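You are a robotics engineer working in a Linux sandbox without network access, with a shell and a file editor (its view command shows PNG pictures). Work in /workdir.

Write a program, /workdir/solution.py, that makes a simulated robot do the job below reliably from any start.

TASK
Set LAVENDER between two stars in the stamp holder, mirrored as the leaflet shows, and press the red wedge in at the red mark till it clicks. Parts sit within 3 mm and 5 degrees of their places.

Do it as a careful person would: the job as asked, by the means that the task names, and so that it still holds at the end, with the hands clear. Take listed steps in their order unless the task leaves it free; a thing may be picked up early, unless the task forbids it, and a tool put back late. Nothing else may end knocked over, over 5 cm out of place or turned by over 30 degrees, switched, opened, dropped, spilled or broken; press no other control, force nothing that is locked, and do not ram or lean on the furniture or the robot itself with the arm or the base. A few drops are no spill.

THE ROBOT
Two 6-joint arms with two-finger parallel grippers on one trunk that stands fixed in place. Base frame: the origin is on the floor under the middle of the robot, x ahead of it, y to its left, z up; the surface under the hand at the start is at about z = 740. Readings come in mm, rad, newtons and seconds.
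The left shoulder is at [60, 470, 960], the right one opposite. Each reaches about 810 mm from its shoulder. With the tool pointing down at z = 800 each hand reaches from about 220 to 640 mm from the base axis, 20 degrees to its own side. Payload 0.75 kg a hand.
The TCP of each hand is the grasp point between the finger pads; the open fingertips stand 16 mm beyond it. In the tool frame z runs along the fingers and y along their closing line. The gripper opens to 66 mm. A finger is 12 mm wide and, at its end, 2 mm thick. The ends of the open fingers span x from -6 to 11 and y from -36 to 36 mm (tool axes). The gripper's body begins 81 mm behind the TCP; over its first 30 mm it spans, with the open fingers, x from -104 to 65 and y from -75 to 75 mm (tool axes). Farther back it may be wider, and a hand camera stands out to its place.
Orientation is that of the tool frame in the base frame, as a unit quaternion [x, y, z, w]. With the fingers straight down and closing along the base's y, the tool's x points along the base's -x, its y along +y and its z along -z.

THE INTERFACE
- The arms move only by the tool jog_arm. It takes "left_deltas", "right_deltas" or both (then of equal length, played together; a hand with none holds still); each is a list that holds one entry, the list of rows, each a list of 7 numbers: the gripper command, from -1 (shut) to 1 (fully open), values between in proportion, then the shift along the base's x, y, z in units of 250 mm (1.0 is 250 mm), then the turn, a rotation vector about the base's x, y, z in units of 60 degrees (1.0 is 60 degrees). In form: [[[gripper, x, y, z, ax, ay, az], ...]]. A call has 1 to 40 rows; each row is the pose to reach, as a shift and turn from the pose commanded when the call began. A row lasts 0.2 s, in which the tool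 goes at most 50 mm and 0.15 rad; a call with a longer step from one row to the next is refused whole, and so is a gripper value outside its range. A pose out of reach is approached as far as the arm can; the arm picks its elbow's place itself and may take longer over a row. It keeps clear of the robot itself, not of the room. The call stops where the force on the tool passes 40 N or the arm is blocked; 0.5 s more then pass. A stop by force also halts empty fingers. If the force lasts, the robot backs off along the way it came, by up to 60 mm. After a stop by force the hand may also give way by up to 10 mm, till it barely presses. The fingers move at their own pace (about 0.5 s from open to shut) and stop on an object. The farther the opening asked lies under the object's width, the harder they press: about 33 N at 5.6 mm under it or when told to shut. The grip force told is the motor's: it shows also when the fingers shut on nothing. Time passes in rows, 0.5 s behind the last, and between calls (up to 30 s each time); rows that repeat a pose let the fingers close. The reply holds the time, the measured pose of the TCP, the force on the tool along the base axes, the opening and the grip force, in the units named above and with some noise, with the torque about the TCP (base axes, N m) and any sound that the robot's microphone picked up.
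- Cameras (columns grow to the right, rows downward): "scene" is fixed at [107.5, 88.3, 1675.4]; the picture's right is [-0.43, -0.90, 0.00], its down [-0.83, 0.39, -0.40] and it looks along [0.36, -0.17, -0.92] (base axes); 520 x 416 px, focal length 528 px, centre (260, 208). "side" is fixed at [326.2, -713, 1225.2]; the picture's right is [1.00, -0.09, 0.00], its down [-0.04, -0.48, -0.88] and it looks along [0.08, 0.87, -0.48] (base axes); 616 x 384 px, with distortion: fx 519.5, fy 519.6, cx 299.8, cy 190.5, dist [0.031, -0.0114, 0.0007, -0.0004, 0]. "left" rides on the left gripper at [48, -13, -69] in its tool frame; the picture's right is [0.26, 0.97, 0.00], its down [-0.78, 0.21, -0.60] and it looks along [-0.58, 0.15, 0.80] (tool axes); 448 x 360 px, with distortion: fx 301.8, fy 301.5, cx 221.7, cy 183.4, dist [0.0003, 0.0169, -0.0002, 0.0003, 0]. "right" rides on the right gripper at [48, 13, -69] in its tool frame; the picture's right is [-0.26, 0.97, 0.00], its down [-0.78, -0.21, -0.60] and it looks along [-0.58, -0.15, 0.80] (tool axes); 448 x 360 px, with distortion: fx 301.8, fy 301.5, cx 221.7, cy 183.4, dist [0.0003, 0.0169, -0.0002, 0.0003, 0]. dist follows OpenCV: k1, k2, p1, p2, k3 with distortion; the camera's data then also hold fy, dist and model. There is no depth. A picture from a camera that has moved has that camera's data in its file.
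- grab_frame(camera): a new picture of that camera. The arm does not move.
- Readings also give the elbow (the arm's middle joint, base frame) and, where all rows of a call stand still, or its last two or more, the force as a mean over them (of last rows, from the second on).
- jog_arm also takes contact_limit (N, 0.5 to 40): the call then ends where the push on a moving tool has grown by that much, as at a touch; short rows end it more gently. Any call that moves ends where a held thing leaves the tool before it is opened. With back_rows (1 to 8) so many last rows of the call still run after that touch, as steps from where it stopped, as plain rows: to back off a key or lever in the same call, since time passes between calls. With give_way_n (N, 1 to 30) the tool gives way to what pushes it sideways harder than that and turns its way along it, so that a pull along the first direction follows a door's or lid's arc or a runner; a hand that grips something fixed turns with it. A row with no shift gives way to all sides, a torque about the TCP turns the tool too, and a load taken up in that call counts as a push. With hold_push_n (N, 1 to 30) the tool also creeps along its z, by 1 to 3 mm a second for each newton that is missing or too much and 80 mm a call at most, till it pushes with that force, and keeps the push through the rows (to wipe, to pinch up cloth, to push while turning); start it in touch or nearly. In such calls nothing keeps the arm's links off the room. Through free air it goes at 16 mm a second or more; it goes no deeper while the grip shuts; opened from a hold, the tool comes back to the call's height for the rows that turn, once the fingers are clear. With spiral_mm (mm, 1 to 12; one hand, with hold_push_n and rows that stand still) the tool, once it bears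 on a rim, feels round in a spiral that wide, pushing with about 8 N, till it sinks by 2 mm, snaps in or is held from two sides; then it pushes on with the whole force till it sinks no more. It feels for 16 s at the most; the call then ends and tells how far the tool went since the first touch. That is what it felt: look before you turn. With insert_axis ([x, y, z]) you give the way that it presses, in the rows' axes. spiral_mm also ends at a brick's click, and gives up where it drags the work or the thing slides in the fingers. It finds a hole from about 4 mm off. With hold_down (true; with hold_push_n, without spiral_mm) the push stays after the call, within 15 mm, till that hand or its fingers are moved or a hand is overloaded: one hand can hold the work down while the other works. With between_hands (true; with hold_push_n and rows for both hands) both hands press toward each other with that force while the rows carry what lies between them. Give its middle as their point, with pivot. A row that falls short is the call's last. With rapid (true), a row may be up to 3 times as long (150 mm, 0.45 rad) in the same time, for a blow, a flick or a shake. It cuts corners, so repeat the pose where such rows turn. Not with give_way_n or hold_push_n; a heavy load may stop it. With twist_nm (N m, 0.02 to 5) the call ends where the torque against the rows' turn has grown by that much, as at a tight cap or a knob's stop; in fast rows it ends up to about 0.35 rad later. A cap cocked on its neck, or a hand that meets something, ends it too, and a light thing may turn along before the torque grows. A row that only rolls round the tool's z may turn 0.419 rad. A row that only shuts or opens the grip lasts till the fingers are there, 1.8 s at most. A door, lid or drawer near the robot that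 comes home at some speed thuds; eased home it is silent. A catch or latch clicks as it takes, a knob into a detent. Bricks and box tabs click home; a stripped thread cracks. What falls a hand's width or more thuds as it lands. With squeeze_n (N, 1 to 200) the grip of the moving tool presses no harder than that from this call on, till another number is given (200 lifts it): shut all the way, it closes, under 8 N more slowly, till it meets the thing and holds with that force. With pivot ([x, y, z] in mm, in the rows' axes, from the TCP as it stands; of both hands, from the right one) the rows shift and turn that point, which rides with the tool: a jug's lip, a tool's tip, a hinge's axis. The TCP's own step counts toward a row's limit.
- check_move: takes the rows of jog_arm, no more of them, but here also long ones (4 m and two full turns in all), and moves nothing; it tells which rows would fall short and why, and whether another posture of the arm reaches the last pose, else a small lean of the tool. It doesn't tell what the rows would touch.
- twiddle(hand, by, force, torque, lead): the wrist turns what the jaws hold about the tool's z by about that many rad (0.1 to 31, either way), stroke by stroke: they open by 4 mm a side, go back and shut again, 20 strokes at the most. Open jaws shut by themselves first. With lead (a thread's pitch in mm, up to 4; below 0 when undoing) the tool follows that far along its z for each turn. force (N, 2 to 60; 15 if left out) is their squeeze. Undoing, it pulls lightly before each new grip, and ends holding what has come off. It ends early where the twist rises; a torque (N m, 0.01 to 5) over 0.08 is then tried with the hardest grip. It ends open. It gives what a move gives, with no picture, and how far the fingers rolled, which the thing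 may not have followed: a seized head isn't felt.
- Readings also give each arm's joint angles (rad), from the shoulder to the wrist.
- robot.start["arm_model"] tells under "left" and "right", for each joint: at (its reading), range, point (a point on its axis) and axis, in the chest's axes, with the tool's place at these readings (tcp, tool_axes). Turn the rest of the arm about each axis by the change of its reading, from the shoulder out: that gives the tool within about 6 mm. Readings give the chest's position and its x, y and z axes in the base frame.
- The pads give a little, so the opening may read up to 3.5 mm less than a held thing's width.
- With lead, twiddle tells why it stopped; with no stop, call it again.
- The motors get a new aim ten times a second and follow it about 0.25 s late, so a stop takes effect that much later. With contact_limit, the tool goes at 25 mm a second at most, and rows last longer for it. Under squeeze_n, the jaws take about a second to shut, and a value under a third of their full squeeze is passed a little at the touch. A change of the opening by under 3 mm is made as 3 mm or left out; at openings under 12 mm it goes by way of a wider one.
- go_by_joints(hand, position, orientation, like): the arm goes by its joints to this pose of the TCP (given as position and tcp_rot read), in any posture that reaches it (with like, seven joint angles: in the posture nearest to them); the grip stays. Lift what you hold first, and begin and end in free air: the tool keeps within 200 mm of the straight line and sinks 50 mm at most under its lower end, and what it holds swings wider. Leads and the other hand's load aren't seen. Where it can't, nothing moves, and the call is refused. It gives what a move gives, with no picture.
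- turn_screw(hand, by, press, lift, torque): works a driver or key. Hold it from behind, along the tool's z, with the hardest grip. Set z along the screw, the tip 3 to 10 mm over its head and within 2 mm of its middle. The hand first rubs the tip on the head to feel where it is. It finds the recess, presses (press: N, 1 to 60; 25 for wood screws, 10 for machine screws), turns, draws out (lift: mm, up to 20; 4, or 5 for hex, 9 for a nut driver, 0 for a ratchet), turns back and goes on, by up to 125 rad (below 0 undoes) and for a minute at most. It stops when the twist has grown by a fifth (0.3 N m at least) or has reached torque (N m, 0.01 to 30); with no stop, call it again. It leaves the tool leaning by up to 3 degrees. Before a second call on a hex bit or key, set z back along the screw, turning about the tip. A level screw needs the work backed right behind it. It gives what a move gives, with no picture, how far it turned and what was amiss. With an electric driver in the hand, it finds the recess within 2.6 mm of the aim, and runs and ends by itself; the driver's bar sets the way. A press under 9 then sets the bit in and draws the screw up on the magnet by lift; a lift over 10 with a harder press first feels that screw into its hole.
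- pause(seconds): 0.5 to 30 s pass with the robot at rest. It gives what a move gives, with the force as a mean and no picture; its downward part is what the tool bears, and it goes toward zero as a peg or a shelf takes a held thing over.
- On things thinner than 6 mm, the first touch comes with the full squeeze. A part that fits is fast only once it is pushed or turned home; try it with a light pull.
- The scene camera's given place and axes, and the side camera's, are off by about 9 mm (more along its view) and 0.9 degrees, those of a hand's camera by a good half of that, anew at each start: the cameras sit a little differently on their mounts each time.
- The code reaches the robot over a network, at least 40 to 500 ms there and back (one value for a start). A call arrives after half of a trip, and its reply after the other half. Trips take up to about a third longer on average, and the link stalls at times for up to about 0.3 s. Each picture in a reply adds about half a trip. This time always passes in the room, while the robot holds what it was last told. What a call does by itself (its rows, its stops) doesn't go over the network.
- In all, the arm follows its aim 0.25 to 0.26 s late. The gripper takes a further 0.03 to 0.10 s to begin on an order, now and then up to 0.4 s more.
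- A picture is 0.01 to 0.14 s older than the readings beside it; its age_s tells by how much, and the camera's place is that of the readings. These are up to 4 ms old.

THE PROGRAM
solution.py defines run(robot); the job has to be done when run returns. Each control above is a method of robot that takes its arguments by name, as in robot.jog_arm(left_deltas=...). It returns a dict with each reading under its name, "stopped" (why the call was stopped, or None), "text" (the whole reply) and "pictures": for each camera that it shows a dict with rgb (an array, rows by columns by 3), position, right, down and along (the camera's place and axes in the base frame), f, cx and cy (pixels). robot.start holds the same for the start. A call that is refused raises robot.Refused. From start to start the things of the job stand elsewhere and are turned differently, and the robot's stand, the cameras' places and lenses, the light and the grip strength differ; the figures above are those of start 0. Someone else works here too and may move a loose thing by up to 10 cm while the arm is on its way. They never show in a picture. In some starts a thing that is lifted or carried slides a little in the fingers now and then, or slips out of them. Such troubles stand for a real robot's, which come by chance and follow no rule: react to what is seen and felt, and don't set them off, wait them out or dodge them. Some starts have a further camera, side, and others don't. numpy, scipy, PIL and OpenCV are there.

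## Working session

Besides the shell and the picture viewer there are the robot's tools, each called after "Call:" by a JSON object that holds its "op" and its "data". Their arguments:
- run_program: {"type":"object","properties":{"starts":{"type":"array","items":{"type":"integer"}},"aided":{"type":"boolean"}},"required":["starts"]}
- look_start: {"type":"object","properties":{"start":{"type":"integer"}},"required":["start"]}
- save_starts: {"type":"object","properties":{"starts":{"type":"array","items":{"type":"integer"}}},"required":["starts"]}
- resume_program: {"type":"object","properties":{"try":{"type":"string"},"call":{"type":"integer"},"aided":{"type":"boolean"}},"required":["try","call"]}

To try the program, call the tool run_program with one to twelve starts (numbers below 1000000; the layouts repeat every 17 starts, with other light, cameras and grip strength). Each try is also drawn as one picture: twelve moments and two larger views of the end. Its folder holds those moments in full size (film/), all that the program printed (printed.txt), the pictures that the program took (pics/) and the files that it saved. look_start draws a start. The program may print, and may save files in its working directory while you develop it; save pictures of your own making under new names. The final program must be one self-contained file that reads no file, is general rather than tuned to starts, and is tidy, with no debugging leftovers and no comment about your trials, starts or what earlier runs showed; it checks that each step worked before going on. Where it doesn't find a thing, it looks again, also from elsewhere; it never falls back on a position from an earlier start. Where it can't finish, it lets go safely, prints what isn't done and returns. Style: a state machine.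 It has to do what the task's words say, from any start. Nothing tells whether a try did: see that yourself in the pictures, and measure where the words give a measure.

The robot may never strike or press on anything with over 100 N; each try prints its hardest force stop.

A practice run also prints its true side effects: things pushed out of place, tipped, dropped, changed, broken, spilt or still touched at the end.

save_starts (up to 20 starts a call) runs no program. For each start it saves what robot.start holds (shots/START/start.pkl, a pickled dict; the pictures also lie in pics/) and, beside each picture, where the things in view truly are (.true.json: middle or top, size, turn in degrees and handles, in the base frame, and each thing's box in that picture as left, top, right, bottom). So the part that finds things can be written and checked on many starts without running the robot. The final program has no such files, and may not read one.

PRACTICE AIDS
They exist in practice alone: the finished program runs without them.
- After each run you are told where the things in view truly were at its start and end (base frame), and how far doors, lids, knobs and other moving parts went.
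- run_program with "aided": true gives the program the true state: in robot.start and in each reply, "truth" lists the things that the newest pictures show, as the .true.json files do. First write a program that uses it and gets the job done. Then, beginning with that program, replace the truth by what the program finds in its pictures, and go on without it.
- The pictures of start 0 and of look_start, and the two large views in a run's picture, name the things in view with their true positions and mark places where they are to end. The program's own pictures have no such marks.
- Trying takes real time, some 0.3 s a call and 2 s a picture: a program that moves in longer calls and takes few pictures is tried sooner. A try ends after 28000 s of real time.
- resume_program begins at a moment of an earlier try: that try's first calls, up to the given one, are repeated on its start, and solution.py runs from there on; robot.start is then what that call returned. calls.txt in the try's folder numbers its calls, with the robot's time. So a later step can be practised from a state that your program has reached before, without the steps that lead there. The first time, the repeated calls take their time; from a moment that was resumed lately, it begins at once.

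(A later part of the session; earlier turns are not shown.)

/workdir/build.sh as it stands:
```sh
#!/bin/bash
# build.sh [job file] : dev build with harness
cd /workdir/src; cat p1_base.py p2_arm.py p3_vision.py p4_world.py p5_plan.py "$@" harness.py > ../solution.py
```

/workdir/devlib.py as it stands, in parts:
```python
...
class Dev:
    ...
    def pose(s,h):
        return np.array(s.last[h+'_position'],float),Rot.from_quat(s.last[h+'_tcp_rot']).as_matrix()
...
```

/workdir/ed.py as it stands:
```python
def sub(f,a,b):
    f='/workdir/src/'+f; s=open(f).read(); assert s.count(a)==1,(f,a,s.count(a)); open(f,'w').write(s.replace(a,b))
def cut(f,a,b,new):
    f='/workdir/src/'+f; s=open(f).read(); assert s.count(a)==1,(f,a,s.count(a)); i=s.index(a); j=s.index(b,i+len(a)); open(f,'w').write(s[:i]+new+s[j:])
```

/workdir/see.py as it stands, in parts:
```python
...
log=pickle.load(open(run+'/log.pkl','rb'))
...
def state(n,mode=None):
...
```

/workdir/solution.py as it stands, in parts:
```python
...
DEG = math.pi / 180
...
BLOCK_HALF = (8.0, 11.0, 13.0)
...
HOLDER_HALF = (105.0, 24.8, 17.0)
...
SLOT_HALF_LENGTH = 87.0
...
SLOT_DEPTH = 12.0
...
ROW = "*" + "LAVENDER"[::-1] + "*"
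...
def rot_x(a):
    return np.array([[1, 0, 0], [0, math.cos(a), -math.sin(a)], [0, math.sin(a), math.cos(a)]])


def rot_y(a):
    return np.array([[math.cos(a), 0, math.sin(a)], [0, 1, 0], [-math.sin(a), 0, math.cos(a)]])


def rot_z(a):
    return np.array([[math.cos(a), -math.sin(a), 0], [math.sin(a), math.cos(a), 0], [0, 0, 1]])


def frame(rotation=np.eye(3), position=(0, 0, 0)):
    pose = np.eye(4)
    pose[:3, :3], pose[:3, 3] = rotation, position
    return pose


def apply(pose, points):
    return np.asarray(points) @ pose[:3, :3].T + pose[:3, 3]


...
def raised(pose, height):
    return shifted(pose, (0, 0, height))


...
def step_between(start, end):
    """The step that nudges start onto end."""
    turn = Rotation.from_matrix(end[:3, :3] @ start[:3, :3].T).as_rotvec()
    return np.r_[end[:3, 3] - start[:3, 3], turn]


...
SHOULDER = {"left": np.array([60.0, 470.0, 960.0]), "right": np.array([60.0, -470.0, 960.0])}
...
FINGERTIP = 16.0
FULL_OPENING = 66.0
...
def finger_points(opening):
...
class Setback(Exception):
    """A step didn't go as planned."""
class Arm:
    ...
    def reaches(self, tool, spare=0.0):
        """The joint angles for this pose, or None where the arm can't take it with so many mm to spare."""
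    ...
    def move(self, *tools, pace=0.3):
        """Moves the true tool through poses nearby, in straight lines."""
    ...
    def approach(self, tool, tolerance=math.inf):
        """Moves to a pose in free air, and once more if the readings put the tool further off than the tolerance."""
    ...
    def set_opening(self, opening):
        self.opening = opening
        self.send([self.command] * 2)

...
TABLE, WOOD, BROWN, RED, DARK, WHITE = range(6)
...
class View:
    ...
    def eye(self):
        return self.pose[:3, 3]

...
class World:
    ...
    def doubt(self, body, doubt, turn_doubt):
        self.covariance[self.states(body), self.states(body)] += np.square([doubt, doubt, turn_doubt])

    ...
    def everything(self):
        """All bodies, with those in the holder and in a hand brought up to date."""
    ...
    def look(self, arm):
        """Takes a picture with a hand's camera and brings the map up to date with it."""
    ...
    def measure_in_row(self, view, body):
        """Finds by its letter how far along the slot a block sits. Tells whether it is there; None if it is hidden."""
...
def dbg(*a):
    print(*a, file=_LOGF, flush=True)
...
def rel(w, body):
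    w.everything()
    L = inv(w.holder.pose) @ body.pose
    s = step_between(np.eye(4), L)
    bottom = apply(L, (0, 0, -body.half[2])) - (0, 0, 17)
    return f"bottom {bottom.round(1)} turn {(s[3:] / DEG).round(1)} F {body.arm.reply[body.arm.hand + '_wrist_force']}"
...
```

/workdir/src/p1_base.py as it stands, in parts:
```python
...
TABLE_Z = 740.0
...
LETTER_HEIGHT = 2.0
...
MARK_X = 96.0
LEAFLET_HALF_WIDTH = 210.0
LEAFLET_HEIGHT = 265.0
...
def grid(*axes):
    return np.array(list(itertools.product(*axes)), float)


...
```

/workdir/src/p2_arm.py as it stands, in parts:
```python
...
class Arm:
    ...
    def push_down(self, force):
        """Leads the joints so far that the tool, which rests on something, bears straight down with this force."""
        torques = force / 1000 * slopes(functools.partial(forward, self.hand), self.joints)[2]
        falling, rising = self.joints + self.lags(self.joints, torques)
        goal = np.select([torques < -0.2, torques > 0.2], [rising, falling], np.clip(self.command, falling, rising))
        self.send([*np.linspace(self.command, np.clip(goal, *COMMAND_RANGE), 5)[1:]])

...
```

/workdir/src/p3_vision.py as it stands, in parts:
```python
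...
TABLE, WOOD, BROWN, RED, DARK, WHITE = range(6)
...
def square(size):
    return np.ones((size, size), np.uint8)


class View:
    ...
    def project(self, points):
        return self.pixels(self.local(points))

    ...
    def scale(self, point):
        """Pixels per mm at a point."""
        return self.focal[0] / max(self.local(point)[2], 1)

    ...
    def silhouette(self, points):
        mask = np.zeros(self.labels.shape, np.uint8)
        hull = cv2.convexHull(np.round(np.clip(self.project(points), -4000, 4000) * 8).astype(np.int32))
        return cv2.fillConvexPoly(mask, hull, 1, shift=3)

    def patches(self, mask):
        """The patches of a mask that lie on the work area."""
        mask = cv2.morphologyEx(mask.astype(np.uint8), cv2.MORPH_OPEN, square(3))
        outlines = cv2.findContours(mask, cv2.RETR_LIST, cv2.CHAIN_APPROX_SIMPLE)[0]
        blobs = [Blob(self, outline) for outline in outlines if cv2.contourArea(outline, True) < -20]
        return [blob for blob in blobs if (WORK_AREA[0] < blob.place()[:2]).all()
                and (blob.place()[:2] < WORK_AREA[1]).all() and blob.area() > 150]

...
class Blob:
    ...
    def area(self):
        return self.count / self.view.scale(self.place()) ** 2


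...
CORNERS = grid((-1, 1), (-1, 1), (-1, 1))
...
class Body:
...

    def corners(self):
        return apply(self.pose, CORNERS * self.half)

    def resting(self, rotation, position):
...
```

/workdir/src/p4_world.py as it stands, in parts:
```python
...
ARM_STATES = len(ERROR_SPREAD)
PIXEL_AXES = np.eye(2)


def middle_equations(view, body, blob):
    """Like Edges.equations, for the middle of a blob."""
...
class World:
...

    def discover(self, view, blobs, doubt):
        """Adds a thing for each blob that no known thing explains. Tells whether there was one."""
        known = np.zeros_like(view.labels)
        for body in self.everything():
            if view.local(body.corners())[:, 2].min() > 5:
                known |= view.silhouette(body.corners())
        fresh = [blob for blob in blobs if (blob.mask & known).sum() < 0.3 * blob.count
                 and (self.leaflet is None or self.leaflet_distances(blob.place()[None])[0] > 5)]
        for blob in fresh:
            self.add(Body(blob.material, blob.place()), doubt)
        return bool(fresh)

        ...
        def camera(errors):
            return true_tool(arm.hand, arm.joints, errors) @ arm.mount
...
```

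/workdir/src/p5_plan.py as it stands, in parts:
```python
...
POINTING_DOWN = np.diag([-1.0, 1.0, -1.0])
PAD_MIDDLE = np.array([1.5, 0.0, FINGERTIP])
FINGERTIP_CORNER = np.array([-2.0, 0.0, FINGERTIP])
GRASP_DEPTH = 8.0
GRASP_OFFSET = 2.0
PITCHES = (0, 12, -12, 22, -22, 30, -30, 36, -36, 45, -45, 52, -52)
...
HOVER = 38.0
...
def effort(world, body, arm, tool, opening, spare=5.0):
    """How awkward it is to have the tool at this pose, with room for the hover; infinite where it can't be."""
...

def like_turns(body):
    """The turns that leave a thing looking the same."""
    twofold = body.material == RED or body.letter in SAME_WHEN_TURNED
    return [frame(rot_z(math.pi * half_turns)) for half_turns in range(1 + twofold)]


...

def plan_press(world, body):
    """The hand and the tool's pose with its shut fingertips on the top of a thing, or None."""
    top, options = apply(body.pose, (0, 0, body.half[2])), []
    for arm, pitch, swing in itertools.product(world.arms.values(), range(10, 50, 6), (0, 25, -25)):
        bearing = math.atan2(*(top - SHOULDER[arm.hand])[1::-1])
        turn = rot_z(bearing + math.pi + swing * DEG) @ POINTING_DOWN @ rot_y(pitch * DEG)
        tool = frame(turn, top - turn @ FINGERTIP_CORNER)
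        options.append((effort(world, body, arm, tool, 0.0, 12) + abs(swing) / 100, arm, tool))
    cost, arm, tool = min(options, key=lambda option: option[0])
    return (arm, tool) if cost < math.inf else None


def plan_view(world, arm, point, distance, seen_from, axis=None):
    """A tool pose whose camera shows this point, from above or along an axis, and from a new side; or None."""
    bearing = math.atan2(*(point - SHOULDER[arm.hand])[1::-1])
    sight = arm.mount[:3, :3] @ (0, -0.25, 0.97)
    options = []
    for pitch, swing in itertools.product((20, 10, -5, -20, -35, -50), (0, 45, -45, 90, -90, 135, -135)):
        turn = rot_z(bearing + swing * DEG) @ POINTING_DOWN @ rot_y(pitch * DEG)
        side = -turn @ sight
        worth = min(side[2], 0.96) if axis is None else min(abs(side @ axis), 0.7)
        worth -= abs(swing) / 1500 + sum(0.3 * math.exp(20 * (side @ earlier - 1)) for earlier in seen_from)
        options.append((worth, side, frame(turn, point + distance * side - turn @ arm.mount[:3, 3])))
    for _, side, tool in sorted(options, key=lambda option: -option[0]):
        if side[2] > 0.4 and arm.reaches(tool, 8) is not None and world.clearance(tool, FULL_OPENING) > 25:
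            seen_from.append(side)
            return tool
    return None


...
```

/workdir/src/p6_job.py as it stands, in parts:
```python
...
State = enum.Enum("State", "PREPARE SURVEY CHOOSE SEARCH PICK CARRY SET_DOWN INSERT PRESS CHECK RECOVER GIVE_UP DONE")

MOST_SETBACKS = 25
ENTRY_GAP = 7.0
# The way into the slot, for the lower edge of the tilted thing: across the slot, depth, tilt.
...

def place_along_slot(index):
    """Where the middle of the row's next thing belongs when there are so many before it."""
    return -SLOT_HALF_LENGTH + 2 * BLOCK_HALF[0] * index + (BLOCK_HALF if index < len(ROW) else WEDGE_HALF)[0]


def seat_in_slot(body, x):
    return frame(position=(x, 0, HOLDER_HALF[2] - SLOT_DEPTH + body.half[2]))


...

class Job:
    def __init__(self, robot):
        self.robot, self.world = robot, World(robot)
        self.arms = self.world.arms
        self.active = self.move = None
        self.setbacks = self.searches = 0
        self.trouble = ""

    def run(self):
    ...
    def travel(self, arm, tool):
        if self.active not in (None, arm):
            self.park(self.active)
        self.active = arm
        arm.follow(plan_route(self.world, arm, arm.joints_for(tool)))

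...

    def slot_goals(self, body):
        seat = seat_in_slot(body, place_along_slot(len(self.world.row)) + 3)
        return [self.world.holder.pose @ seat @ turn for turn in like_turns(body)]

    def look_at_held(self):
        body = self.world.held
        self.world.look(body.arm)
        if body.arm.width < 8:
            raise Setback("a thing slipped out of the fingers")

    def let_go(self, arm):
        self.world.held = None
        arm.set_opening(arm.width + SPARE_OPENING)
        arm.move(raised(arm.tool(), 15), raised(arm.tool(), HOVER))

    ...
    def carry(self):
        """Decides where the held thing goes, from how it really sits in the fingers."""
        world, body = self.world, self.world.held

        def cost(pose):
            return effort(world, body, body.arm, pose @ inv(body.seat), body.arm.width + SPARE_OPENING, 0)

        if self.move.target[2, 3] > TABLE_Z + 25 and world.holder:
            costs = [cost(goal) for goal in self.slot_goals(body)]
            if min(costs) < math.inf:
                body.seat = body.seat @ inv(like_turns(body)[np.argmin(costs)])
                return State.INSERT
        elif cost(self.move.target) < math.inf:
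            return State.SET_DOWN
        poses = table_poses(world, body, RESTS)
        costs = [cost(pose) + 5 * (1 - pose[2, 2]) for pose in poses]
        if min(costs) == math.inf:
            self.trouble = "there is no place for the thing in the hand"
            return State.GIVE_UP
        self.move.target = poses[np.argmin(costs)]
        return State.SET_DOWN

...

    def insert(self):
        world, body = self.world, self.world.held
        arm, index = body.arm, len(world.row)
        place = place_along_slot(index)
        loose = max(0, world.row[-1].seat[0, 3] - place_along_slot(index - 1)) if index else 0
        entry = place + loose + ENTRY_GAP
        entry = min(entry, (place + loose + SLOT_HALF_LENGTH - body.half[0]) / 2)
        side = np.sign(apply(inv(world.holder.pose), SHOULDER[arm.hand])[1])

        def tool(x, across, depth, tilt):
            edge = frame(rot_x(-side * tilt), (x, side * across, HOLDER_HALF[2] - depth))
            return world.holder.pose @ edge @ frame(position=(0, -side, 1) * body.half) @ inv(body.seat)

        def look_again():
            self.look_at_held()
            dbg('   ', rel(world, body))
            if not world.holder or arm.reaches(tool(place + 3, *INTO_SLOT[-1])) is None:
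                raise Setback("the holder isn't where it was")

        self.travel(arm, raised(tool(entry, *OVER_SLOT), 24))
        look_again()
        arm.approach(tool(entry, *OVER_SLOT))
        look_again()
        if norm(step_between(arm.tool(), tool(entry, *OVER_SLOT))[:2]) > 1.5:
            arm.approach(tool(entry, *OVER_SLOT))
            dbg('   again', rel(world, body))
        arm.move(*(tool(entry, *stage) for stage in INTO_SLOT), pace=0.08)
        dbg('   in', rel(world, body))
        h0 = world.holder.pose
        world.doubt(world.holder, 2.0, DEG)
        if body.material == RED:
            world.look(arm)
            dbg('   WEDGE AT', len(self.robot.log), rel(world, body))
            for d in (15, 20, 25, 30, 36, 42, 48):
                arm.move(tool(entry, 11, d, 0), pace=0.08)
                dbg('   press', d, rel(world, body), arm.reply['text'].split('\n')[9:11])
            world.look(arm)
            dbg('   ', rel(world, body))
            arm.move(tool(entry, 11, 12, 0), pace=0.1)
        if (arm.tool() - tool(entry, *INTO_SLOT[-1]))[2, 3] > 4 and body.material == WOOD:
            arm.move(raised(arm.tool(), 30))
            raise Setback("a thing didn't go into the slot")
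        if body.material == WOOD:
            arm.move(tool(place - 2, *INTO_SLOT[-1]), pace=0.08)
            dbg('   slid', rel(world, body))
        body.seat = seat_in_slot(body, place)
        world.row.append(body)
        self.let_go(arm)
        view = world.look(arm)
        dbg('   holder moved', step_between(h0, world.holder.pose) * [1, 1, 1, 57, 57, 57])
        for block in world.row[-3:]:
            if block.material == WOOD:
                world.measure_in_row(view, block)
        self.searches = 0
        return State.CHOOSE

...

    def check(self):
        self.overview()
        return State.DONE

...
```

```bash
cd /workdir; python3 - <<'E'
from ed import *
cut('p5_plan.py','def plan_press(','def plan_view','''def plan_press(world, body):
    """The hand and the tool's pose with a corner of its shut fingertips on the top of a thing, or None."""
    top, options = apply(body.pose, (0, 0, body.half[2])), []
    for arm, yaw, pitch in itertools.product(world.arms.values(), range(0, 360, 15), PITCHES[1:-2]):
        turn = rot_z(yaw * DEG) @ POINTING_DOWN @ rot_y(pitch * DEG)
        tool = frame(turn, top - turn @ (PAD_MIDDLE - (math.copysign(4, pitch), 0, 0)))
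        options.append((effort(world, body, arm, tool, 0.0, 12) + 0.5 * (pitch < 0), arm, tool))
    cost, arm, tool = min(options, key=lambda option: option[0])
    return (arm, tool) if cost < math.inf else None


''')
sub('p5_plan.py','FINGERTIP_CORNER = np.array([-2.0, 0.0, FINGERTIP])\n','')
cut('p6_job.py','ENTRY_GAP = 7.0','def place_along_slot','''ENTRY_GAP = 8.0
# The way into the slot, for the lower edge of the tilted thing: across the slot, depth, tilt.
# That edge dips in well clear of its wall and slides up to it, which lines the other edge up.
OVER_SLOT = (7.6, -4.0, 9 * DEG)
INTO_SLOT = [(7.6, 4.5, 9 * DEG), (14.0, 6.0, 9 * DEG), (13.0, 7.5, 4.5 * DEG)]
PRESS_FORCES = (10, 17, 24, 30, 35)


''')
cut('p6_job.py','def like_turns(body):','class Job:','''def depth_in_slot(body):
    """How deep the held thing goes before the fingers would meet the rim or the block before it."""
    x, _, z = apply(inv(body.seat), finger_points(0.0)).T + (0, 0, body.half[2]) @ np.eye(3)[..., None]
    over_row = z[x < -body.half[0] - 1].min(initial=math.inf) - (2 * BLOCK_HALF[2] - SLOT_DEPTH)
    return float(np.clip(min(z.min() - 2, over_row), 8.0, 11.5))


''')
sub('p6_job.py','''    x, _, z = apply(inv(body.seat), finger_points(0.0)).T + (0, 0, body.half[2]) @ np.eye(3)[..., None]
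''','''    x, _, z = (apply(inv(body.seat), finger_points(0.0)) + (0, 0, body.half[2])).T
''')
cut('p6_job.py','    def slot_goals(self, body):','    def look_at_held','''    def slot_goals(self, body):
        """Its place in the row and, at a cost, places from which the blocks after it can push it there."""
        index = len(self.world.row)
        return [(self.world.holder.pose @ seat_in_slot(body, place_along_slot(index) + 3 + short), short / 4)
                for short in (0, 12, 24, 36) if short <= 12 * max(0, len(ROW) - 3 - index)]

''')
sub('p6_job.py','''            costs = [cost(goal) for goal in self.slot_goals(body)]
            if min(costs) < math.inf:
                body.seat = body.seat @ inv(like_turns(body)[np.argmin(costs)])
                return State.INSERT
''','''            if any(cost(goal) < math.inf for goal, _ in self.slot_goals(body)):
                return State.INSERT
''')
cut('p6_job.py','    def insert(self):','    def check(self):','''    def insert(self):
        world, body = self.world, self.world.held
        arm, place = body.arm, place_along_slot(len(world.row))
        side = np.sign(apply(inv(world.holder.pose), SHOULDER[arm.hand])[1])

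        def tool(x, across, depth, tilt=0.0):
            edge = frame(rot_x(-side * tilt), (x, side * across, HOLDER_HALF[2] - depth))
            return world.holder.pose @ edge @ frame(position=(0, -side, 1) * body.half) @ inv(body.seat)

        def within_reach(x):
            """The first place from x on where the arm can hold the thing in the slot."""
            for there in np.arange(x, max(x, SLOT_HALF_LENGTH - 3 * BLOCK_HALF[0]) + 1, 2):
                if arm.reaches(tool(there, body.half[1], 9)) is not None:
                    return there
            raise Setback("the slot is out of reach")

        def look_again():
            self.look_at_held()
            dbg('   ', rel(world, body))
            if not world.holder:
                raise Setback("the holder isn't where it was")

        snug = max(place, world.row[-1].seat[0, 3] + BLOCK_HALF[0] + body.half[0]) if world.row else place
        if body.material == WOOD:
            entry = within_reach(min(snug + ENTRY_GAP, (snug + SLOT_HALF_LENGTH - body.half[0]) / 2))
            over = max(entry, snug + ENTRY_GAP - 1)
        else:
            entry, over = min(snug, place + 2), snug + ENTRY_GAP - 1
        self.travel(arm, raised(tool(over, *OVER_SLOT), 24))
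        look_again()
        arm.approach(tool(over, *OVER_SLOT))
        look_again()
        if norm(step_between(arm.tool(), tool(entry, *OVER_SLOT))[:2]) > 1.5:
            arm.approach(tool(entry, *OVER_SLOT))
            dbg('   again', rel(world, body))
        depth = depth_in_slot(body)
        arm.move(*(tool(entry, *stage) for stage in INTO_SLOT), tool(entry, body.half[1], depth), pace=0.08)
        dbg('   in', round(depth, 1), rel(world, body))
        h0 = world.holder.pose
        world.doubt(world.holder, 2.0, DEG)
        if (arm.tool() - tool(entry, body.half[1], 3.5))[2, 3] > 0:
            arm.move(raised(arm.tool(), 30))
            raise Setback("a thing didn't go into the slot")
        if body.material == WOOD:
            place = within_reach(place - 2) + 2
            arm.move(tool(place - 2, body.half[1], depth), pace=0.08)
            dbg('   slid', rel(world, body))
        body.seat = seat_in_slot(body, place)
        world.row.append(body)
        for before, after in zip(world.row[-2::-1], world.row[::-1]):
            before.seat[0, 3] = min(before.seat[0, 3], after.seat[0, 3] - after.half[0] - before.half[0])
        self.let_go(arm)
        view = world.look(arm)
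        dbg('   holder moved', step_between(h0, world.holder.pose) * [1, 1, 1, 57, 57, 57])
        for block in world.row[-3:]:
            if block.material == WOOD:
                world.measure_in_row(view, block)
        self.searches = 0
        return State.CHOOSE

    def press(self):
        world, wedge = self.world, self.world.row[-1]
        world.everything()
        plan = plan_press(world, wedge)
        if plan is None:
            self.trouble = "the wedge can't be reached for pressing"
            return State.GIVE_UP
        arm, tool = plan
        seat = inv(world.holder.pose) @ tool
        self.travel(arm, raised(tool, 45))
        world.look(arm)
        arm.set_opening(0.0)
        arm.approach(raised(world.holder.pose @ seat, 18), 1.5)
        world.look(arm)
        arm.approach(raised(world.holder.pose @ seat, 12), 1.5)
        arm.move(raised(world.holder.pose @ seat, -2), pace=0.08)
        dbg('   touch', arm.hand, len(self.robot.log), step_between(world.holder.pose @ seat, arm.tool())[:3] @ world.holder.pose[:3, :3], arm.reply[arm.hand + '_wrist_force'])
        clicks = arm.clicks
        for force in PRESS_FORCES:
            arm.push_down(force)
            dbg('   press', force, step_between(world.holder.pose @ seat, arm.tool())[:3] @ world.holder.pose[:3, :3], arm.reply[arm.hand + '_wrist_force'], arm.clicks)
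            if arm.clicks > clicks:
                break
        arm.push_down(0)
        arm.move(raised(arm.tool(), HOVER))
        arm.set_opening(FULL_OPENING)
        world.look(arm)
        return State.CHECK

''')
E
./build.sh p6_job.py; python3 -c "import ast;ast.parse(open('solution.py').read())"; sed -i 's/^MOST_SETBACKS = 25/MOST_SETBACKS = 5/' src/p6_job.py; ./build.sh p6_job.py
```

```text
(no output)
```

Call:
{"op": "run_program", "data": {"starts": [5,0,13]}}

```text
start 5: the program ran to its end; ended at 997 s after 563 calls; force stops 0; side effects: none; picture: runs/016_start5/film.png
truly, at the start (base frame, mm): stamp holder middle [530.0, 130.0, 757.0], turned -90.0 degrees; star block middle [443.0, 138.0, 754.0], turned -88.0 degrees; letter r block middle [654.0, -145.0, 754.0], turned -167.0 degrees; letter e block middle [529.0, -27.0, 754.0], turned 27.0 degrees; letter d block middle [527.0, 281.0, 754.0], turned -139.0 degrees; letter n block middle [496.0, -129.0, 754.0], turned -146.0 degrees; letter e block middle [440.0, -145.0, 754.0], turned 99.0 degrees; letter v block middle [608.0, 256.0, 754.0], turned 84.0 degrees; letter a block middle [517.0, 357.0, 754.0], turned -48.0 degrees; letter l block middle [538.0, -81.0, 754.0], turned 13.0 degrees; star block middle [456.0, 83.0, 754.0], turned -11.0 degrees; locking wedge middle [453.0, 12.0, 746.0], turned -15.0 degrees; letter p block middle [445.0, 200.0, 754.0], turned -81.0 degrees; letter t block middle [450.0, -95.0, 754.0], turned 2.0 degrees; letter m block middle [450.0, 295.0, 754.0], turned -173.0 degrees
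truly, at the end (base frame, mm): stamp holder middle [521.0, 131.0, 757.0], turned -92.0 degrees; star block middle [523.0, 209.0, 776.0], turned 88.0 degrees; letter r block middle [523.0, 193.0, 776.0], turned -92.0 degrees; letter e block middle [522.0, 177.0, 776.0], turned -92.0 degrees; letter d block middle [522.0, 161.0, 776.0], turned -92.0 degrees; letter n block middle [521.0, 145.0, 776.0], turned 88.0 degrees; letter e block middle [521.0, 129.0, 776.0], turned -92.0 degrees; letter v block middle [520.0, 113.0, 776.0], turned -92.0 degrees; letter a block middle [520.0, 97.0, 776.0], turned -92.0 degrees; letter l block middle [520.0, 81.0, 776.0], turned -92.0 degrees; star block middle [519.0, 65.0, 776.0], turned -92.0 degrees; locking wedge middle [519.0, 50.0, 779.0], turned 88.0 degrees

start 0: the program ran to its end; ended at 831 s after 471 calls; force stops 0; side effects: none; picture: runs/016_start0/film.png
truly, at the start (base frame, mm): stamp holder middle [530.0, 2.0, 757.0], turned -80.0 degrees; star block middle [438.0, -52.0, 754.0], turned 51.0 degrees; letter r block middle [620.0, -69.0, 754.0], turned 168.0 degrees; letter e block middle [473.0, -149.0, 754.0], turned 131.0 degrees; letter d block middle [305.0, 257.0, 754.0], turned 131.0 degrees; letter n block middle [359.0, -213.0, 754.0], turned 34.0 degrees; letter e block middle [407.0, 17.0, 754.0], turned 56.0 degrees; letter v block middle [349.0, 52.0, 754.0], turned -79.0 degrees; letter a block middle [522.0, 242.0, 754.0], turned 146.0 degrees; letter l block middle [355.0, -149.0, 754.0], turned 16.0 degrees; star block middle [433.0, 274.0, 754.0], turned 109.0 degrees; locking wedge middle [340.0, -51.0, 746.0], turned 31.0 degrees; letter t block middle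 [450.0, -195.0, 754.0], turned 2.0 degrees; letter p block middle [445.0, 100.0, 754.0], turned -81.0 degrees; letter m block middle [450.0, 195.0, 754.0], turned -173.0 degrees
truly, at the end (base frame, mm): stamp holder middle [496.0, -80.0, 757.0], turned -85.0 degrees; star block middle [502.0, -146.0, 776.0], turned 97.0 degrees; letter r block middle [514.0, 67.0, 754.0], turned -79.0 degrees; letter e block middle [496.0, -79.0, 776.0], turned -83.0 degrees; letter d block middle [493.0, -48.0, 776.0], turned -83.0 degrees; letter n block middle [494.0, -63.0, 776.0], turned -83.0 degrees; letter e block middle [482.0, 50.0, 754.0], turned -80.0 degrees; letter v block middle [497.0, -95.0, 776.0], turned -83.0 degrees; letter a block middle [499.0, -111.0, 776.0], turned -84.0 degrees; letter l block middle [500.0, -128.0, 776.0], turned -84.0 degrees; star block middle [482.0, 110.0, 748.0], turned -80.0 degrees; locking wedge middle [503.0, -161.0, 779.0], turned -85.0 degrees

start 13: the program ran to its end; ended at 703 s after 436 calls; force stops 0; side effects: none; picture: runs/016_start13/film.png
truly, at the start (base frame, mm): stamp holder middle [517.0, 173.0, 757.0], turned -92.0 degrees; star block middle [361.0, 207.0, 754.0], turned 93.0 degrees; letter r block middle [534.0, -129.0, 754.0], turned -35.0 degrees; letter e block middle [363.0, 134.0, 754.0], turned 170.0 degrees; letter d block middle [402.0, 12.0, 754.0], turned -143.0 degrees; letter n block middle [585.0, -14.0, 754.0], turned -26.0 degrees; letter e block middle [580.0, 142.0, 754.0], turned -25.0 degrees; letter v block middle [452.0, 119.0, 754.0], turned 168.0 degrees; letter a block middle [591.0, 424.0, 754.0], turned 81.0 degrees; letter l block middle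 [439.0, -53.0, 754.0], turned 171.0 degrees; star block middle [299.0, 197.0, 754.0], turned -75.0 degrees; locking wedge middle [478.0, 28.0, 757.0], turned -39.0 degrees; letter m block middle [450.0, 295.0, 754.0], turned -173.0 degrees; letter t block middle [450.0, -95.0, 754.0], turned 2.0 degrees; letter p block middle [445.0, 200.0, 754.0], turned -81.0 degrees; stamp leaflet middle [777.0, 177.0, 873.0], turned -96.0 degrees
truly, at the end (base frame, mm): stamp holder middle [509.0, 174.0, 757.0], turned -95.0 degrees; star block middle [515.0, 253.0, 776.0], turned -95.0 degrees; letter r block middle [514.0, 237.0, 776.0], turned -95.0 degrees; letter e block middle [512.0, 221.0, 776.0], turned -95.0 degrees; letter d block middle [511.0, 205.0, 776.0], turned -95.0 degrees; letter n block middle [510.0, 189.0, 776.0], turned 85.0 degrees; letter e block middle [509.0, 173.0, 776.0], turned -95.0 degrees; letter v block middle [508.0, 157.0, 776.0], turned -95.0 degrees; letter a block middle [506.0, 141.0, 776.0], turned -94.0 degrees; letter l block middle [505.0, 125.0, 776.0], turned -94.0 degrees; star block middle [504.0, 109.0, 776.0], turned 86.0 degrees; locking wedge middle [502.0, 94.0, 779.0], turned -95.0 degrees
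```

```bash
cd /workdir; for s in 5 13 0; do echo == $s; grep -A14 "STATE PRESS" runs/016_start$s/dev.txt | cut -c1-160; done; grep -n "MOVE\|   in \|slid\|SETBACK\|holder moved\|row \|!!" runs/016_start0/dev.txt | cut -c1-130 | head -70
```

```text
== 5
STATE PRESS 542
  look 544 left corr [0.4 0.5 0.3] [-0.  0. -0.] sup H1.0 T1.0 P1.0 n 4 
  look 548 left corr [-0.5 -0.  -0.2] [-0. -0. -0.] sup H1.0 n 4 
   touch left 551 [ 1.1  -1.    1.55] [-4.6, 4.0, 6.5]
   press 10 [ 1.33 -1.68  1.03] [0.9, 0.2, 7.8] 0
   press 17 [ 0.68 -2.52  0.9 ] [0.2, -0.6, 11.4] 0
   !! call 553 None ['heard: snap']
   press 24 [-0.13 -1.96  0.09] [1.7, -1.3, 14.5] 0
   press 30 [-0.22 -2.07  0.09] [-0.3, 1.3, 18.8] 0
   press 35 [-0.18 -2.1   0.07] [-3.1, 3.6, 23.1] 0
  look 560 left corr [ 0.3 -0.1 -0.1] [-0.  0. -0.] sup H1.0 T1.0 P1.0 n 4 
STATE CHECK 561
  scan 563 n 4 -> 4
== 13
STATE PRESS 414
  look 416 left corr [0.1 0.5 0.5] [ 0.1 -0.1  0.2] sup H1.0 n 4 
  look 421 left corr [0.3 0.  0.2] [ 0.1  0.1 -0.1] sup H1.0 P1.0 n 4 
   touch left 424 [-0.16  0.95  1.78] [-2.5, 2.8, 5.7]
   press 10 [-0.03 -0.17  1.37] [0.0, 1.3, 9.9] 0
   press 17 [-0.09 -1.37  1.2 ] [0.0, 0.9, 11.8] 0
   !! call 426 None ['heard: snap']
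   press 24 [-0.3  -1.3   0.18] [2.4, -0.6, 14.1] 0
   press 30 [-0.53 -0.99  0.11] [5.2, -3.4, 20.9] 0
   press 35 [-0.64 -0.88  0.12] [1.0, 1.8, 24.1] 0
  look 433 left corr [ 0.2  0.1 -0.2] [ 0. -0.  0.] sup H1.0 n 4 
STATE CHECK 434
  scan 436 n 4 -> 4
== 0
STATE PRESS 448
  look 451 right corr [-0.2 -0.7 -0.2] [-0.1  0.  -0. ] sup T0.9 H0.9 n 6 
  look 455 right corr [-0.   0.1  0.1] [-0.  0. -0.] sup T1.0 H0.9 n 6 
   touch right 459 [0.11 0.91 0.47] [-0.9, -0.2, 3.7]
   press 10 [ 0.94 -0.04  0.01] [-1.6, -0.1, 8.6] 0
   press 17 [ 0.84 -0.25 -0.04] [-1.4, -1.1, 9.1] 0
   !! call 461 None ['heard: snap']
   press 24 [ 0.82  0.74 -1.15] [4.0, 2.8, 14.5] 0
   press 30 [ 0.9   0.73 -1.33] [-0.4, 0.0, 20.8] 0
   press 35 [ 0.91  0.83 -1.43] [-0.5, 0.3, 24.2] 0
  look 468 right corr [-0.   0.2 -0.2] [ 0.  0. -0.] sup T1.0 H0.9 n 6 
STATE CHECK 469
  scan 471 n 6 -> 6
21:MOVE * [436. 268. 753.] left 12 cost 1.6 to [515.  68. 775.]
35:   in 11.5 bottom [-72.1  -1.2 -12.4] turn [ 0.   0.2 -0. ] F [-8.7, 6.6, 0.7]
36:   slid bottom [-80.2   1.1 -10.9] turn [ 0.  -0.1 -0.1] F [9.2, -7.3, -2.4]
38:   holder moved [ 1.72  0.25  0.    0.    0.   -1.  ]
39:   row * 0.11 at -72.0 0.75
41:MOVE R [622. -79. 753.] right 45 cost 15.0 to [330. 120. 753.]
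54:MOVE R [328. 120. 753.] left 12 cost 2.3 to [521.  52. 775.]
68:   in 11.5 bottom [-55.8  -1.  -13.8] turn [-0.2  0.1 -0. ] F [-5.5, 4.0, 1.3]
69:   slid bottom [-65.    0.7 -11.9] turn [-0.1  0.2  0. ] F [9.5, -9.3, -2.1]
71:   holder moved [-21.14   3.9    0.     0.     0.   -10.33]
72:   row * 0.61 at -79.5 0.25
73:   row R 0.21 at -56.0 -6.0
75:MOVE E [407.   9. 753.] left 12 cost 3.9 to [506.  42. 775.]
88:   in 11.5 bottom [-41.   -1.6 -12.7] turn [-0.1  0.5 -0.2] F [-8.3, 6.7, 1.1]
89:   slid bottom [-48.4  -0.4 -10.9] turn [ 0.1 -0.1 -0.4] F [8.6, -8.0, -2.0]
91:   holder moved [-0.55  1.13  0.    0.    0.   -0.36]
92:   row * 0.59 at -79.8 -7.0
93:   row R 0.14 at -70.0 -2.75
94:   row E 0.4 at -42.8 -6.0
96:MOVE D [307. 251. 753.] left 12 cost 2.0 to [487.  24. 775.]
109:   in 11.5 bottom [-22.1   2.   -1.6] turn [ 0.5 -0.5  0.1] F [-8.4, 8.4, 6.4]
110:SETBACK a thing didn't go into the slot
119:MOVE D [329. 122. 753.] left 30 cost 7.9 to [498. -59. 775.]
132:   in 8.0 bottom [-23.9  -0.1  -8.9] turn [-0.2  0.   0.1] F [-2.5, 1.6, 1.0]
133:   slid bottom [-33.3   0.3  -8.1] turn [ 0.1 -0.1  0. ] F [10.5, -11.2, -2.5]
135:   holder moved [0.33 0.39 0.   0.   0.   0.  ]
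136:   row R 0.25 at -64.2 -5.75
137:   row E 0.41 at -47.8 2.0
138:   row D 0.97 at -33.2 0.5
140:MOVE N [ 357. -221.  753.] right 12 cost 1.3 to [503. -76. 775.]
153:   in 11.5 bottom [ -5.8   0.  -11.1] turn [-0.  -0.1 -0.1] F [-7.2, -6.5, 0.5]
154:   slid bottom [-15.5   0.4 -11.6] turn [-0.1  0.1 -0.2] F [-8.9, -8.4, 2.7]
156:   holder moved [-0.7   0.23  0.    0.    0.   -0.27]
157:   row D 0.94 at -32.5 0.75
158:   row N 0.96 at -15.0 0.5
160:MOVE E [ 471. -159.  753.] right 22 cost 6.4 to [505. -91. 775.]
173:   in 11.5 bottom [  8.6  -1.1 -10.5] turn [0.2 0.  0.1] F [-8.5, -4.7, 3.3]
174:   slid bottom [  2.1  -1.  -10.6] turn [-0.1 -0.1 -0. ] F [-8.5, -6.2, 2.9]
176:   holder moved [-1.51 -0.47  0.    0.    0.   -0.35]
177:   row D 0.94 at -32.2 0.75
178:   row N 0.94 at -15.0 0.25
179:   row E 0.97 at 1.2 0.75
181:MOVE V [350.  45. 753.] right 12 cost 0.9 to [ 506. -107.  775.]
194:   in 11.5 bottom [ 25.2  -2.6 -12.4] turn [-0.3 -0.1  0.2] F [-8.6, -5.4, 1.7]
195:   slid bottom [ 15.7  -2.8 -12. ] turn [-0.6 -0.3  0.3] F [-8.1, -6.8, 1.0]
197:   holder moved [-2.58 -0.46  0.    0.    0.   -1.12]
198:   row N 0.93 at -16.5 0.25
199:   row E 0.96 at -0.5 0.0
200:   row V 0.97 at 15.5 0.25
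202:MOVE A [526. 234. 753.] left 0 cost 6.1 to [350.  40. 753.]
215:MOVE A [350.  38. 753.] right 12 cost 0.9 to [ 506. -123.  775.]
228:   in 11.5 bottom [ 41.2  -3.  -13.2] turn [-0.4 -0.2  0.4] F [-7.6, -4.3, 2.0]
229:   slid bottom [ 32.6  -2.8 -13.3] turn [-0.7 -0.4  0.2] F [-7.3, -5.9, 0.7]
231:   holder moved [-2.37 -0.63  0.    0.    0.   -1.31]
232:   row V 0.96 at 15.8 0.25
233:   row A 0.97 at 31.8 0.25
235:MOVE L [ 353. -156.  753.] right 0 cost 0.4 to [ 505. -140.  775.]
248:   in 11.5 bottom [ 58.3  -2.4 -13. ] turn [-0.2 -0.3 -0.2] F [-8.0, -4.6, 0.8]
249:   slid bottom [ 49.1  -1.8 -12.6] turn [-0.6 -0.5 -0.3] F [-8.1, -6.8, 1.0]
251:   holder moved [-1.64 -0.54  0.    0.    0.   -0.73]
252:   row A 0.97 at 31.8 0.25
253:   row L 0.97 at 48.2 0.25
255:MOVE * [437. -60. 753.] right 0 cost 0.6 to [ 504. -157.  775.]
268:   in 11.5 bottom [ 73.   -2.5 -12.6] turn [-0.5 -0.2 -0.1] F [-7.7, -5.3, 1.3]
269:   slid bottom [ 65.6  -2.5 -12.6] turn [-0.4 -0.3  0.3] F [-6.6, -5.2, 0.9]
271:   holder moved [-2.25 -0.46  0.    0.    0.   -0.74]
272:   row A 0.94 at 31.8 0.25
273:   row L 0.96 at 48.2 0.5
274:   row * 0.98 at 66.0 0.25
276:MOVE None [338. -58. 746.] right 0 cost 11.8 to [350.   0. 746.]
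```

View /workdir/runs/016_start5/film.png

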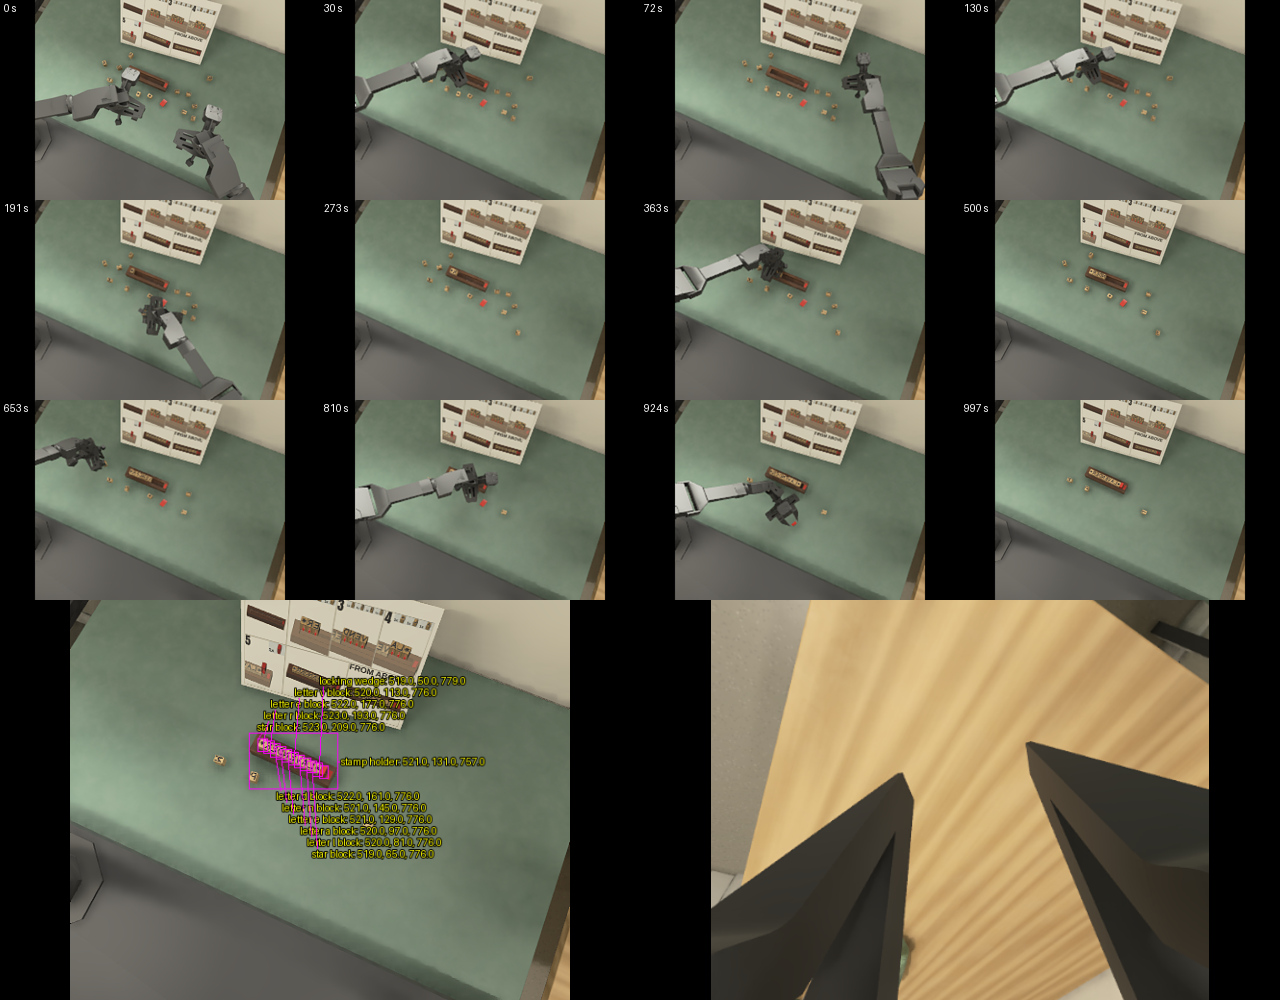

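```bash
cd /workdir; sed -n 1,40p runs/016_start0/dev.txt | cut -c1-170; sed -n 60,73p runs/016_start0/dev.txt | cut -c1-170
```

```text
STATE PREPARE 1
  scan 5 n 0 -> 15
STATE SURVEY 6
  look 11 left corr [ 0.1 -7.6  1.2] [ 0.1 -0.4 -0.3] sup H1.0 M0.9 P1.0 n 15 
  look 14 left corr [-3.1  0.2 -0.1] [0.1 0.1 0.9] sup H1.0 *1.0 M0.9 P0.9 n 15 
  look 17 left corr [ 2.6  0.4 -3.7] [-0.3 -0.1 -0. ] sup H0.9 ?1.0 n 15 
  look 25 right corr [-1.9 -3.7  1.6] [-3.  -3.4 -1.3] sup H1.0 E1.0 P1.0 L1.0 *1.0 T1.0 E1.0 ?1.0 n 15 
  look 28 right corr [ 3.3 -3.9 -0.8] [ 0.4 -0.1  0.4] sup H1.0 E0.9 L0.9 *1.0 n 15 
  look 31 right corr [-1.3  2.   0.6] [-0.6 -0.3 -0.3] sup H1.0 P1.0 ?1.0 n 15 
  look 34 right corr [1.6 0.1 0.1] [0.4 0.7 0.1] sup H1.0 V1.0 W1.0 E0.8 P1.0 L0.8 *1.0 n 15 
  look 37 right corr [-0.  -3.3 -1.5] [-0.1  0.4 -0.7] sup V0.9 M1.0 W0.7 E0.9 P0.8 *1.0 n 15 
  look 40 right corr [-0.8 -0.3 -0.3] [0.1 0.  0.3] sup L1.0 N1.0 *1.0 T1.0 E0.9 n 15 
  look 43 right corr [ 0.8 -0.4 -1.5] [-0.2 -0.  -0.1] sup H0.0 R1.0 n 15 
  look 49 left corr [-1.8  0.3 -0.4] [ 0.1  0.  -0.1] sup H0.0 V1.0 W1.0 E1.0 P1.0 L0.7 *1.0 E0.9 n 15 
  look 52 left corr [1.  0.2 0.6] [-0.1  0.2 -0.1] sup V0.9 W1.0 E0.9 *0.8 n 15 
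  look 55 left corr [ 0.2 -0.2 -0.2] [ 0.  -0.3  0.2] sup D0.8 *1.0 M0.9 P1.0 n 15 
  look 58 left corr [ 0.1 -0.1  0.2] [ 0.1 -0.2 -0.1] sup H0.0 *0.7 M1.0 n 15 
  look 61 left corr [-0.  -0.1  0.1] [-0. -0.  0.] sup A1.0 n 15 
MAP H(528,-7) D(307,251,0.56) *(436,268,0.49) V(350,45,0.10) M(452,188,0.34) W(339,-59,lying,0.29) E(407,9,0.39) P(446,92,0.15) A(525,233,0.11) L(353,-157,0.36) N(357,-22
STATE CHOOSE 62
MOVE * [436. 268. 753.] left 12 cost 1.6 to [515.  68. 775.]
STATE PICK 62
  look 64 left corr [ 0.7  0.9 -0.5] [-0.1 -0.1  0.1] sup H0.0 *0.8 M0.9 P0.8 n 15 
  look 67 left corr [ 0.1 -0.  -0. ] [ 0.   0.1 -0. ] sup *1.0 M0.8 n 15 
   pick miss [ 0.26  0.44 -1.3 ]
  look 72 left corr [-0.2 -0.1  0.1] [-0.  0. -0.] sup M0.9 n 14 held 1.00
   seat change [ 1.    0.03  0.63 -0.13  0.36  0.04] 20.8
STATE CARRY 73
STATE INSERT 73
  look 76 left corr [-0.4 -1.4  0.8] [-0.1  0.3  0. ] sup H0.0 M0.7 E1.0 A1.0 n 14 held 0.98
    bottom [-69.5   2.9  31.4] turn [ 8.9 -0.3 -0.2] F [1.7, -0.9, 2.2]
  look 79 left corr [ 0.1  0.  -0. ] [ 0.  0. -0.] sup H0.0 M0.9 A1.0 n 14 held 0.98
    bottom [-70.4   1.6   4. ] turn [ 8.7  0.1 -0.2] F [-2.5, 1.4, 1.5]
   again bottom [-70.9   4.    7.2] turn [ 9.1  0.  -0.1] F [7.8, -7.6, -2.1]
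   in 11.5 bottom [-72.1  -1.2 -12.4] turn [ 0.   0.2 -0. ] F [-8.7, 6.6, 0.7]
   slid bottom [-80.2   1.1 -10.9] turn [ 0.  -0.1 -0.1] F [9.2, -7.3, -2.4]
  look 87 left corr [ 0.3 -0.2  0.1] [-0.1  0.  -0.1] sup H0.0 M0.8 E1.0 A0.9 n 14 
   holder moved [ 1.72  0.25  0.    0.    0.   -1.  ]
   row * 0.11 at -72.0 0.75
STATE CHOOSE 88
   seat change [ 0.09 -0.08  0.57 -0.02  0.35  0.12] 20.8
STATE CARRY 126
STATE INSERT 126
  look 128 left corr [0.3 0.2 0.1] [-0.  -0.   0.1] sup H0.0 M0.8 E1.0 A1.0 n 13 held 1.00
    bottom [-54.5   3.9  30.7] turn [ 8.9 -0.1 -0.2] F [1.3, -0.9, 2.9]
  look 131 left corr [-0.2 -0.2 -0.2] [-0. -0.  0.] sup H0.0 M0.9 n 13 held 1.00
    bottom [-48.    6.7   5. ] turn [ 9.6 -0.3 -1.9] F [0.7, -0.2, 1.3]
   again bottom [-54.6   3.7   5.1] turn [ 8.9 -0.1 -0.2] F [9.2, -9.0, -1.5]
   in 11.5 bottom [-55.8  -1.  -13.8] turn [-0.2  0.1 -0. ] F [-5.5, 4.0, 1.3]
   slid bottom [-65.    0.7 -11.9] turn [-0.1  0.2  0. ] F [9.5, -9.3, -2.1]
  look 139 left corr [ 0.6 -0.   0.4] [-0.  0.  0.] sup H0.1 V1.0 M0.8 E1.0 P0.5 A0.9 n 13 
   holder moved [-21.14   3.9    0.     0.     0.   -10.33]
   row * 0.61 at -79.5 0.25
   row R 0.21 at -56.0 -6.0
```

```bash
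cd /workdir; python3 - <<'E'
from ed import *
sub('p4_world.py','''    def discover(self, view, blobs, doubt):
        """Adds a thing for each blob that no known thing explains. Tells whether there was one."""
        known = np.zeros_like(view.labels)
        for body in self.everything():
            if view.local(body.corners())[:, 2].min() > 5:
                known |= view.silhouette(body.corners())
''','''    def outlines(self, view, bodies, margin=0.0):
        """The part of a picture that these bodies take up."""
        mask = np.zeros_like(view.labels)
        for body in bodies:
            mask |= view.silhouette(apply(body.pose, CORNERS * (body.extent() + margin)))
        return mask

    def leftovers(self, view):
        """The wooden and red patches of a picture that nothing on the map explains."""
        known = view.covered | self.outlines(view, [body for body in self.everything() if body is not self.holder], 3.0)
        if self.leaflet is not None:
            known |= view.silhouette(apply(self.leaflet, LEAFLET_CORNERS))
        wood, red = (view.labels == WOOD) & (view.light > 0.85), view.labels == RED
        if self.holder:
            mark = view.silhouette(apply(self.holder.pose, grid((MARK_X - 9, MARK_X + 9), (-15, 15), HOLDER_HALF[2:])))
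            on_holder = self.outlines(view, [self.holder], 2.0) > 0
            red &= (mark == 0) & ~(on_holder & (view.light < 0.75))
            known |= mark
        closed = cv2.morphologyEx(wood.astype(np.uint8), cv2.MORPH_CLOSE, square(int(4 * view.focal[0] / (view.eye[2] - TABLE_Z)) | 1))
        return [blob for mask in (closed > 0, red) for blob in view.patches(mask & (known == 0))
                if blob.material and blob.area() < 5000]

    def holder_has_moved(self, view):
        """Whether a picture shows the table in the holder's place, or the holder elsewhere."""
        others = view.covered | self.outlines(view, [body for body in self.everything() if body is not self.holder], 3.0)
        inside = (self.outlines(view, [self.holder], -3.0) > 0) & (others == 0)
        others |= self.outlines(view, [self.holder], 6.0)
        if self.leaflet is not None:
            others |= view.silhouette(apply(self.leaflet, LEAFLET_CORNERS))
        bare = (view.labels[inside] == TABLE).sum() / view.scale(self.holder.position) ** 2
        elsewhere = max([blob.area() * blob.fill for blob in view.patches((view.labels == BROWN) & (others == 0))], default=0)
        return bare, elsewhere

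    def discover(self, view, blobs, doubt):
        """Adds a thing for each blob that no known thing explains. Tells whether there was one."""
        known = self.outlines(view, self.everything())
''')
sub('p3_vision.py','''        mask = np.zeros(self.labels.shape, np.uint8)
        hull = cv2.convexHull(np.round(np.clip(self.project(points), -4000, 4000) * 8).astype(np.int32))
        return cv2.fillConvexPoly(mask, hull, 1, shift=3)
''','''        """The mask of the convex hull of these points, as far as it lies before the camera."""
        mask, local = np.zeros(self.labels.shape, np.uint8), self.local(points)
        ahead = local[:, 2] > 15
        if not ahead.any():
            return mask
        cuts = [a + (b - a) * (a[2] - 15) / (a[2] - b[2]) for a in local[ahead] for b in local[~ahead]]
        pixels = self.pixels(np.vstack([local[ahead], *cuts]))
        return cv2.fillConvexPoly(mask, cv2.convexHull(np.round(pixels * 8).astype(np.int32)), 1, shift=3)
''')
sub('p3_vision.py','''    def corners(self):
        return apply(self.pose, CORNERS * self.half)
''','''    def extent(self):
        """Half the size of a box that surely holds the thing."""
        return self.half + (0, 0, LETTER_HEIGHT * (self.material == WOOD)) if self.posed else np.full(3, 15.0)

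    def corners(self):
        return apply(self.pose, CORNERS * self.half)
''')
sub('p4_world.py','''PIXEL_AXES = np.eye(2)
''','''PIXEL_AXES = np.eye(2)
LEAFLET_CORNERS = np.vstack([grid((-8, 200), (-LEAFLET_HALF_WIDTH - 15, LEAFLET_HALF_WIDTH + 15), (0,)),
                             grid((100,), (-LEAFLET_HALF_WIDTH - 15, LEAFLET_HALF_WIDTH + 15), (LEAFLET_HEIGHT,))])
''')
E
./build.sh p6_job.py
cat > lo.py <<'E'
import sys
runs=sys.argv[1:]
for rn in runs:
    sys.argv=['see.py',rn]
    exec(open('/workdir/see.py').read())
    print('==',rn)
    for n in sorted(snap):
        w,v=state(n)
        if not w.holder: continue
        L=w.leftovers(v); b,e=w.holder_has_moved(v)
        if L or b>100 or e>300: print(n,log[n][1]['camera'][0],'bare %d else %d'%(b,e),[(x.material,int(x.area()),(apply(inv(w.holder.pose),x.place())[:2]).round().tolist()) for x in L])
E
python3 lo.py 016_start5 016_start13 | cut -c1-200 | head -70
```

```text
== 016_start5
== 016_start13
249 l bare 0 else 0 [(1, 1668, [663.0, 184.0])]
```

```bash
cd /workdir; python3 lo.py 016_start0 | cut -c1-170 | head -40; python3 see.py 016_start13 249 labels; cp v/a.png v/b.png; python3 see.py 016_start13 249; python3 -c "
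import cv2,numpy as np
cv2.imwrite('/workdir/v/a.png',np.hstack([cv2.imread('/workdir/v/a.png'),cv2.imread('/workdir/v/b.png')]))"
```

```text
== 016_start0
43 r bare 1139 else 0 []
49 l bare 712 else 2109 []
58 l bare 3943 else 0 []
76 l bare 1794 else 1019 []
79 l bare 1495 else 773 []
87 l bare 1620 else 343 []
93 r bare 1711 else 0 []
96 r bare 760 else 0 []
102 r bare 1809 else 0 []
117 l bare 79 else 0 [(1, 314, [-119.0, -24.0])]
125 l bare 0 else 0 [(1, 176, [-125.0, -22.0])]
128 l bare 1692 else 1705 [(1, 240, [-124.0, -22.0])]
131 l bare 1476 else 1463 [(1, 215, [-120.0, -19.0])]
139 l bare 1653 else 268 [(1, 415, [-106.0, -25.0])]
143 l bare 137 else 0 []
146 l bare 501 else 0 []
151 l bare 530 else 0 []
155 l bare 385 else 0 []
158 l bare 308 else 0 []
164 l bare 759 else 0 [(1, 245, [-111.0, 14.0])]
190 s bare 0 else 0 [(1, 736, [-188.0, 10.0])]
```

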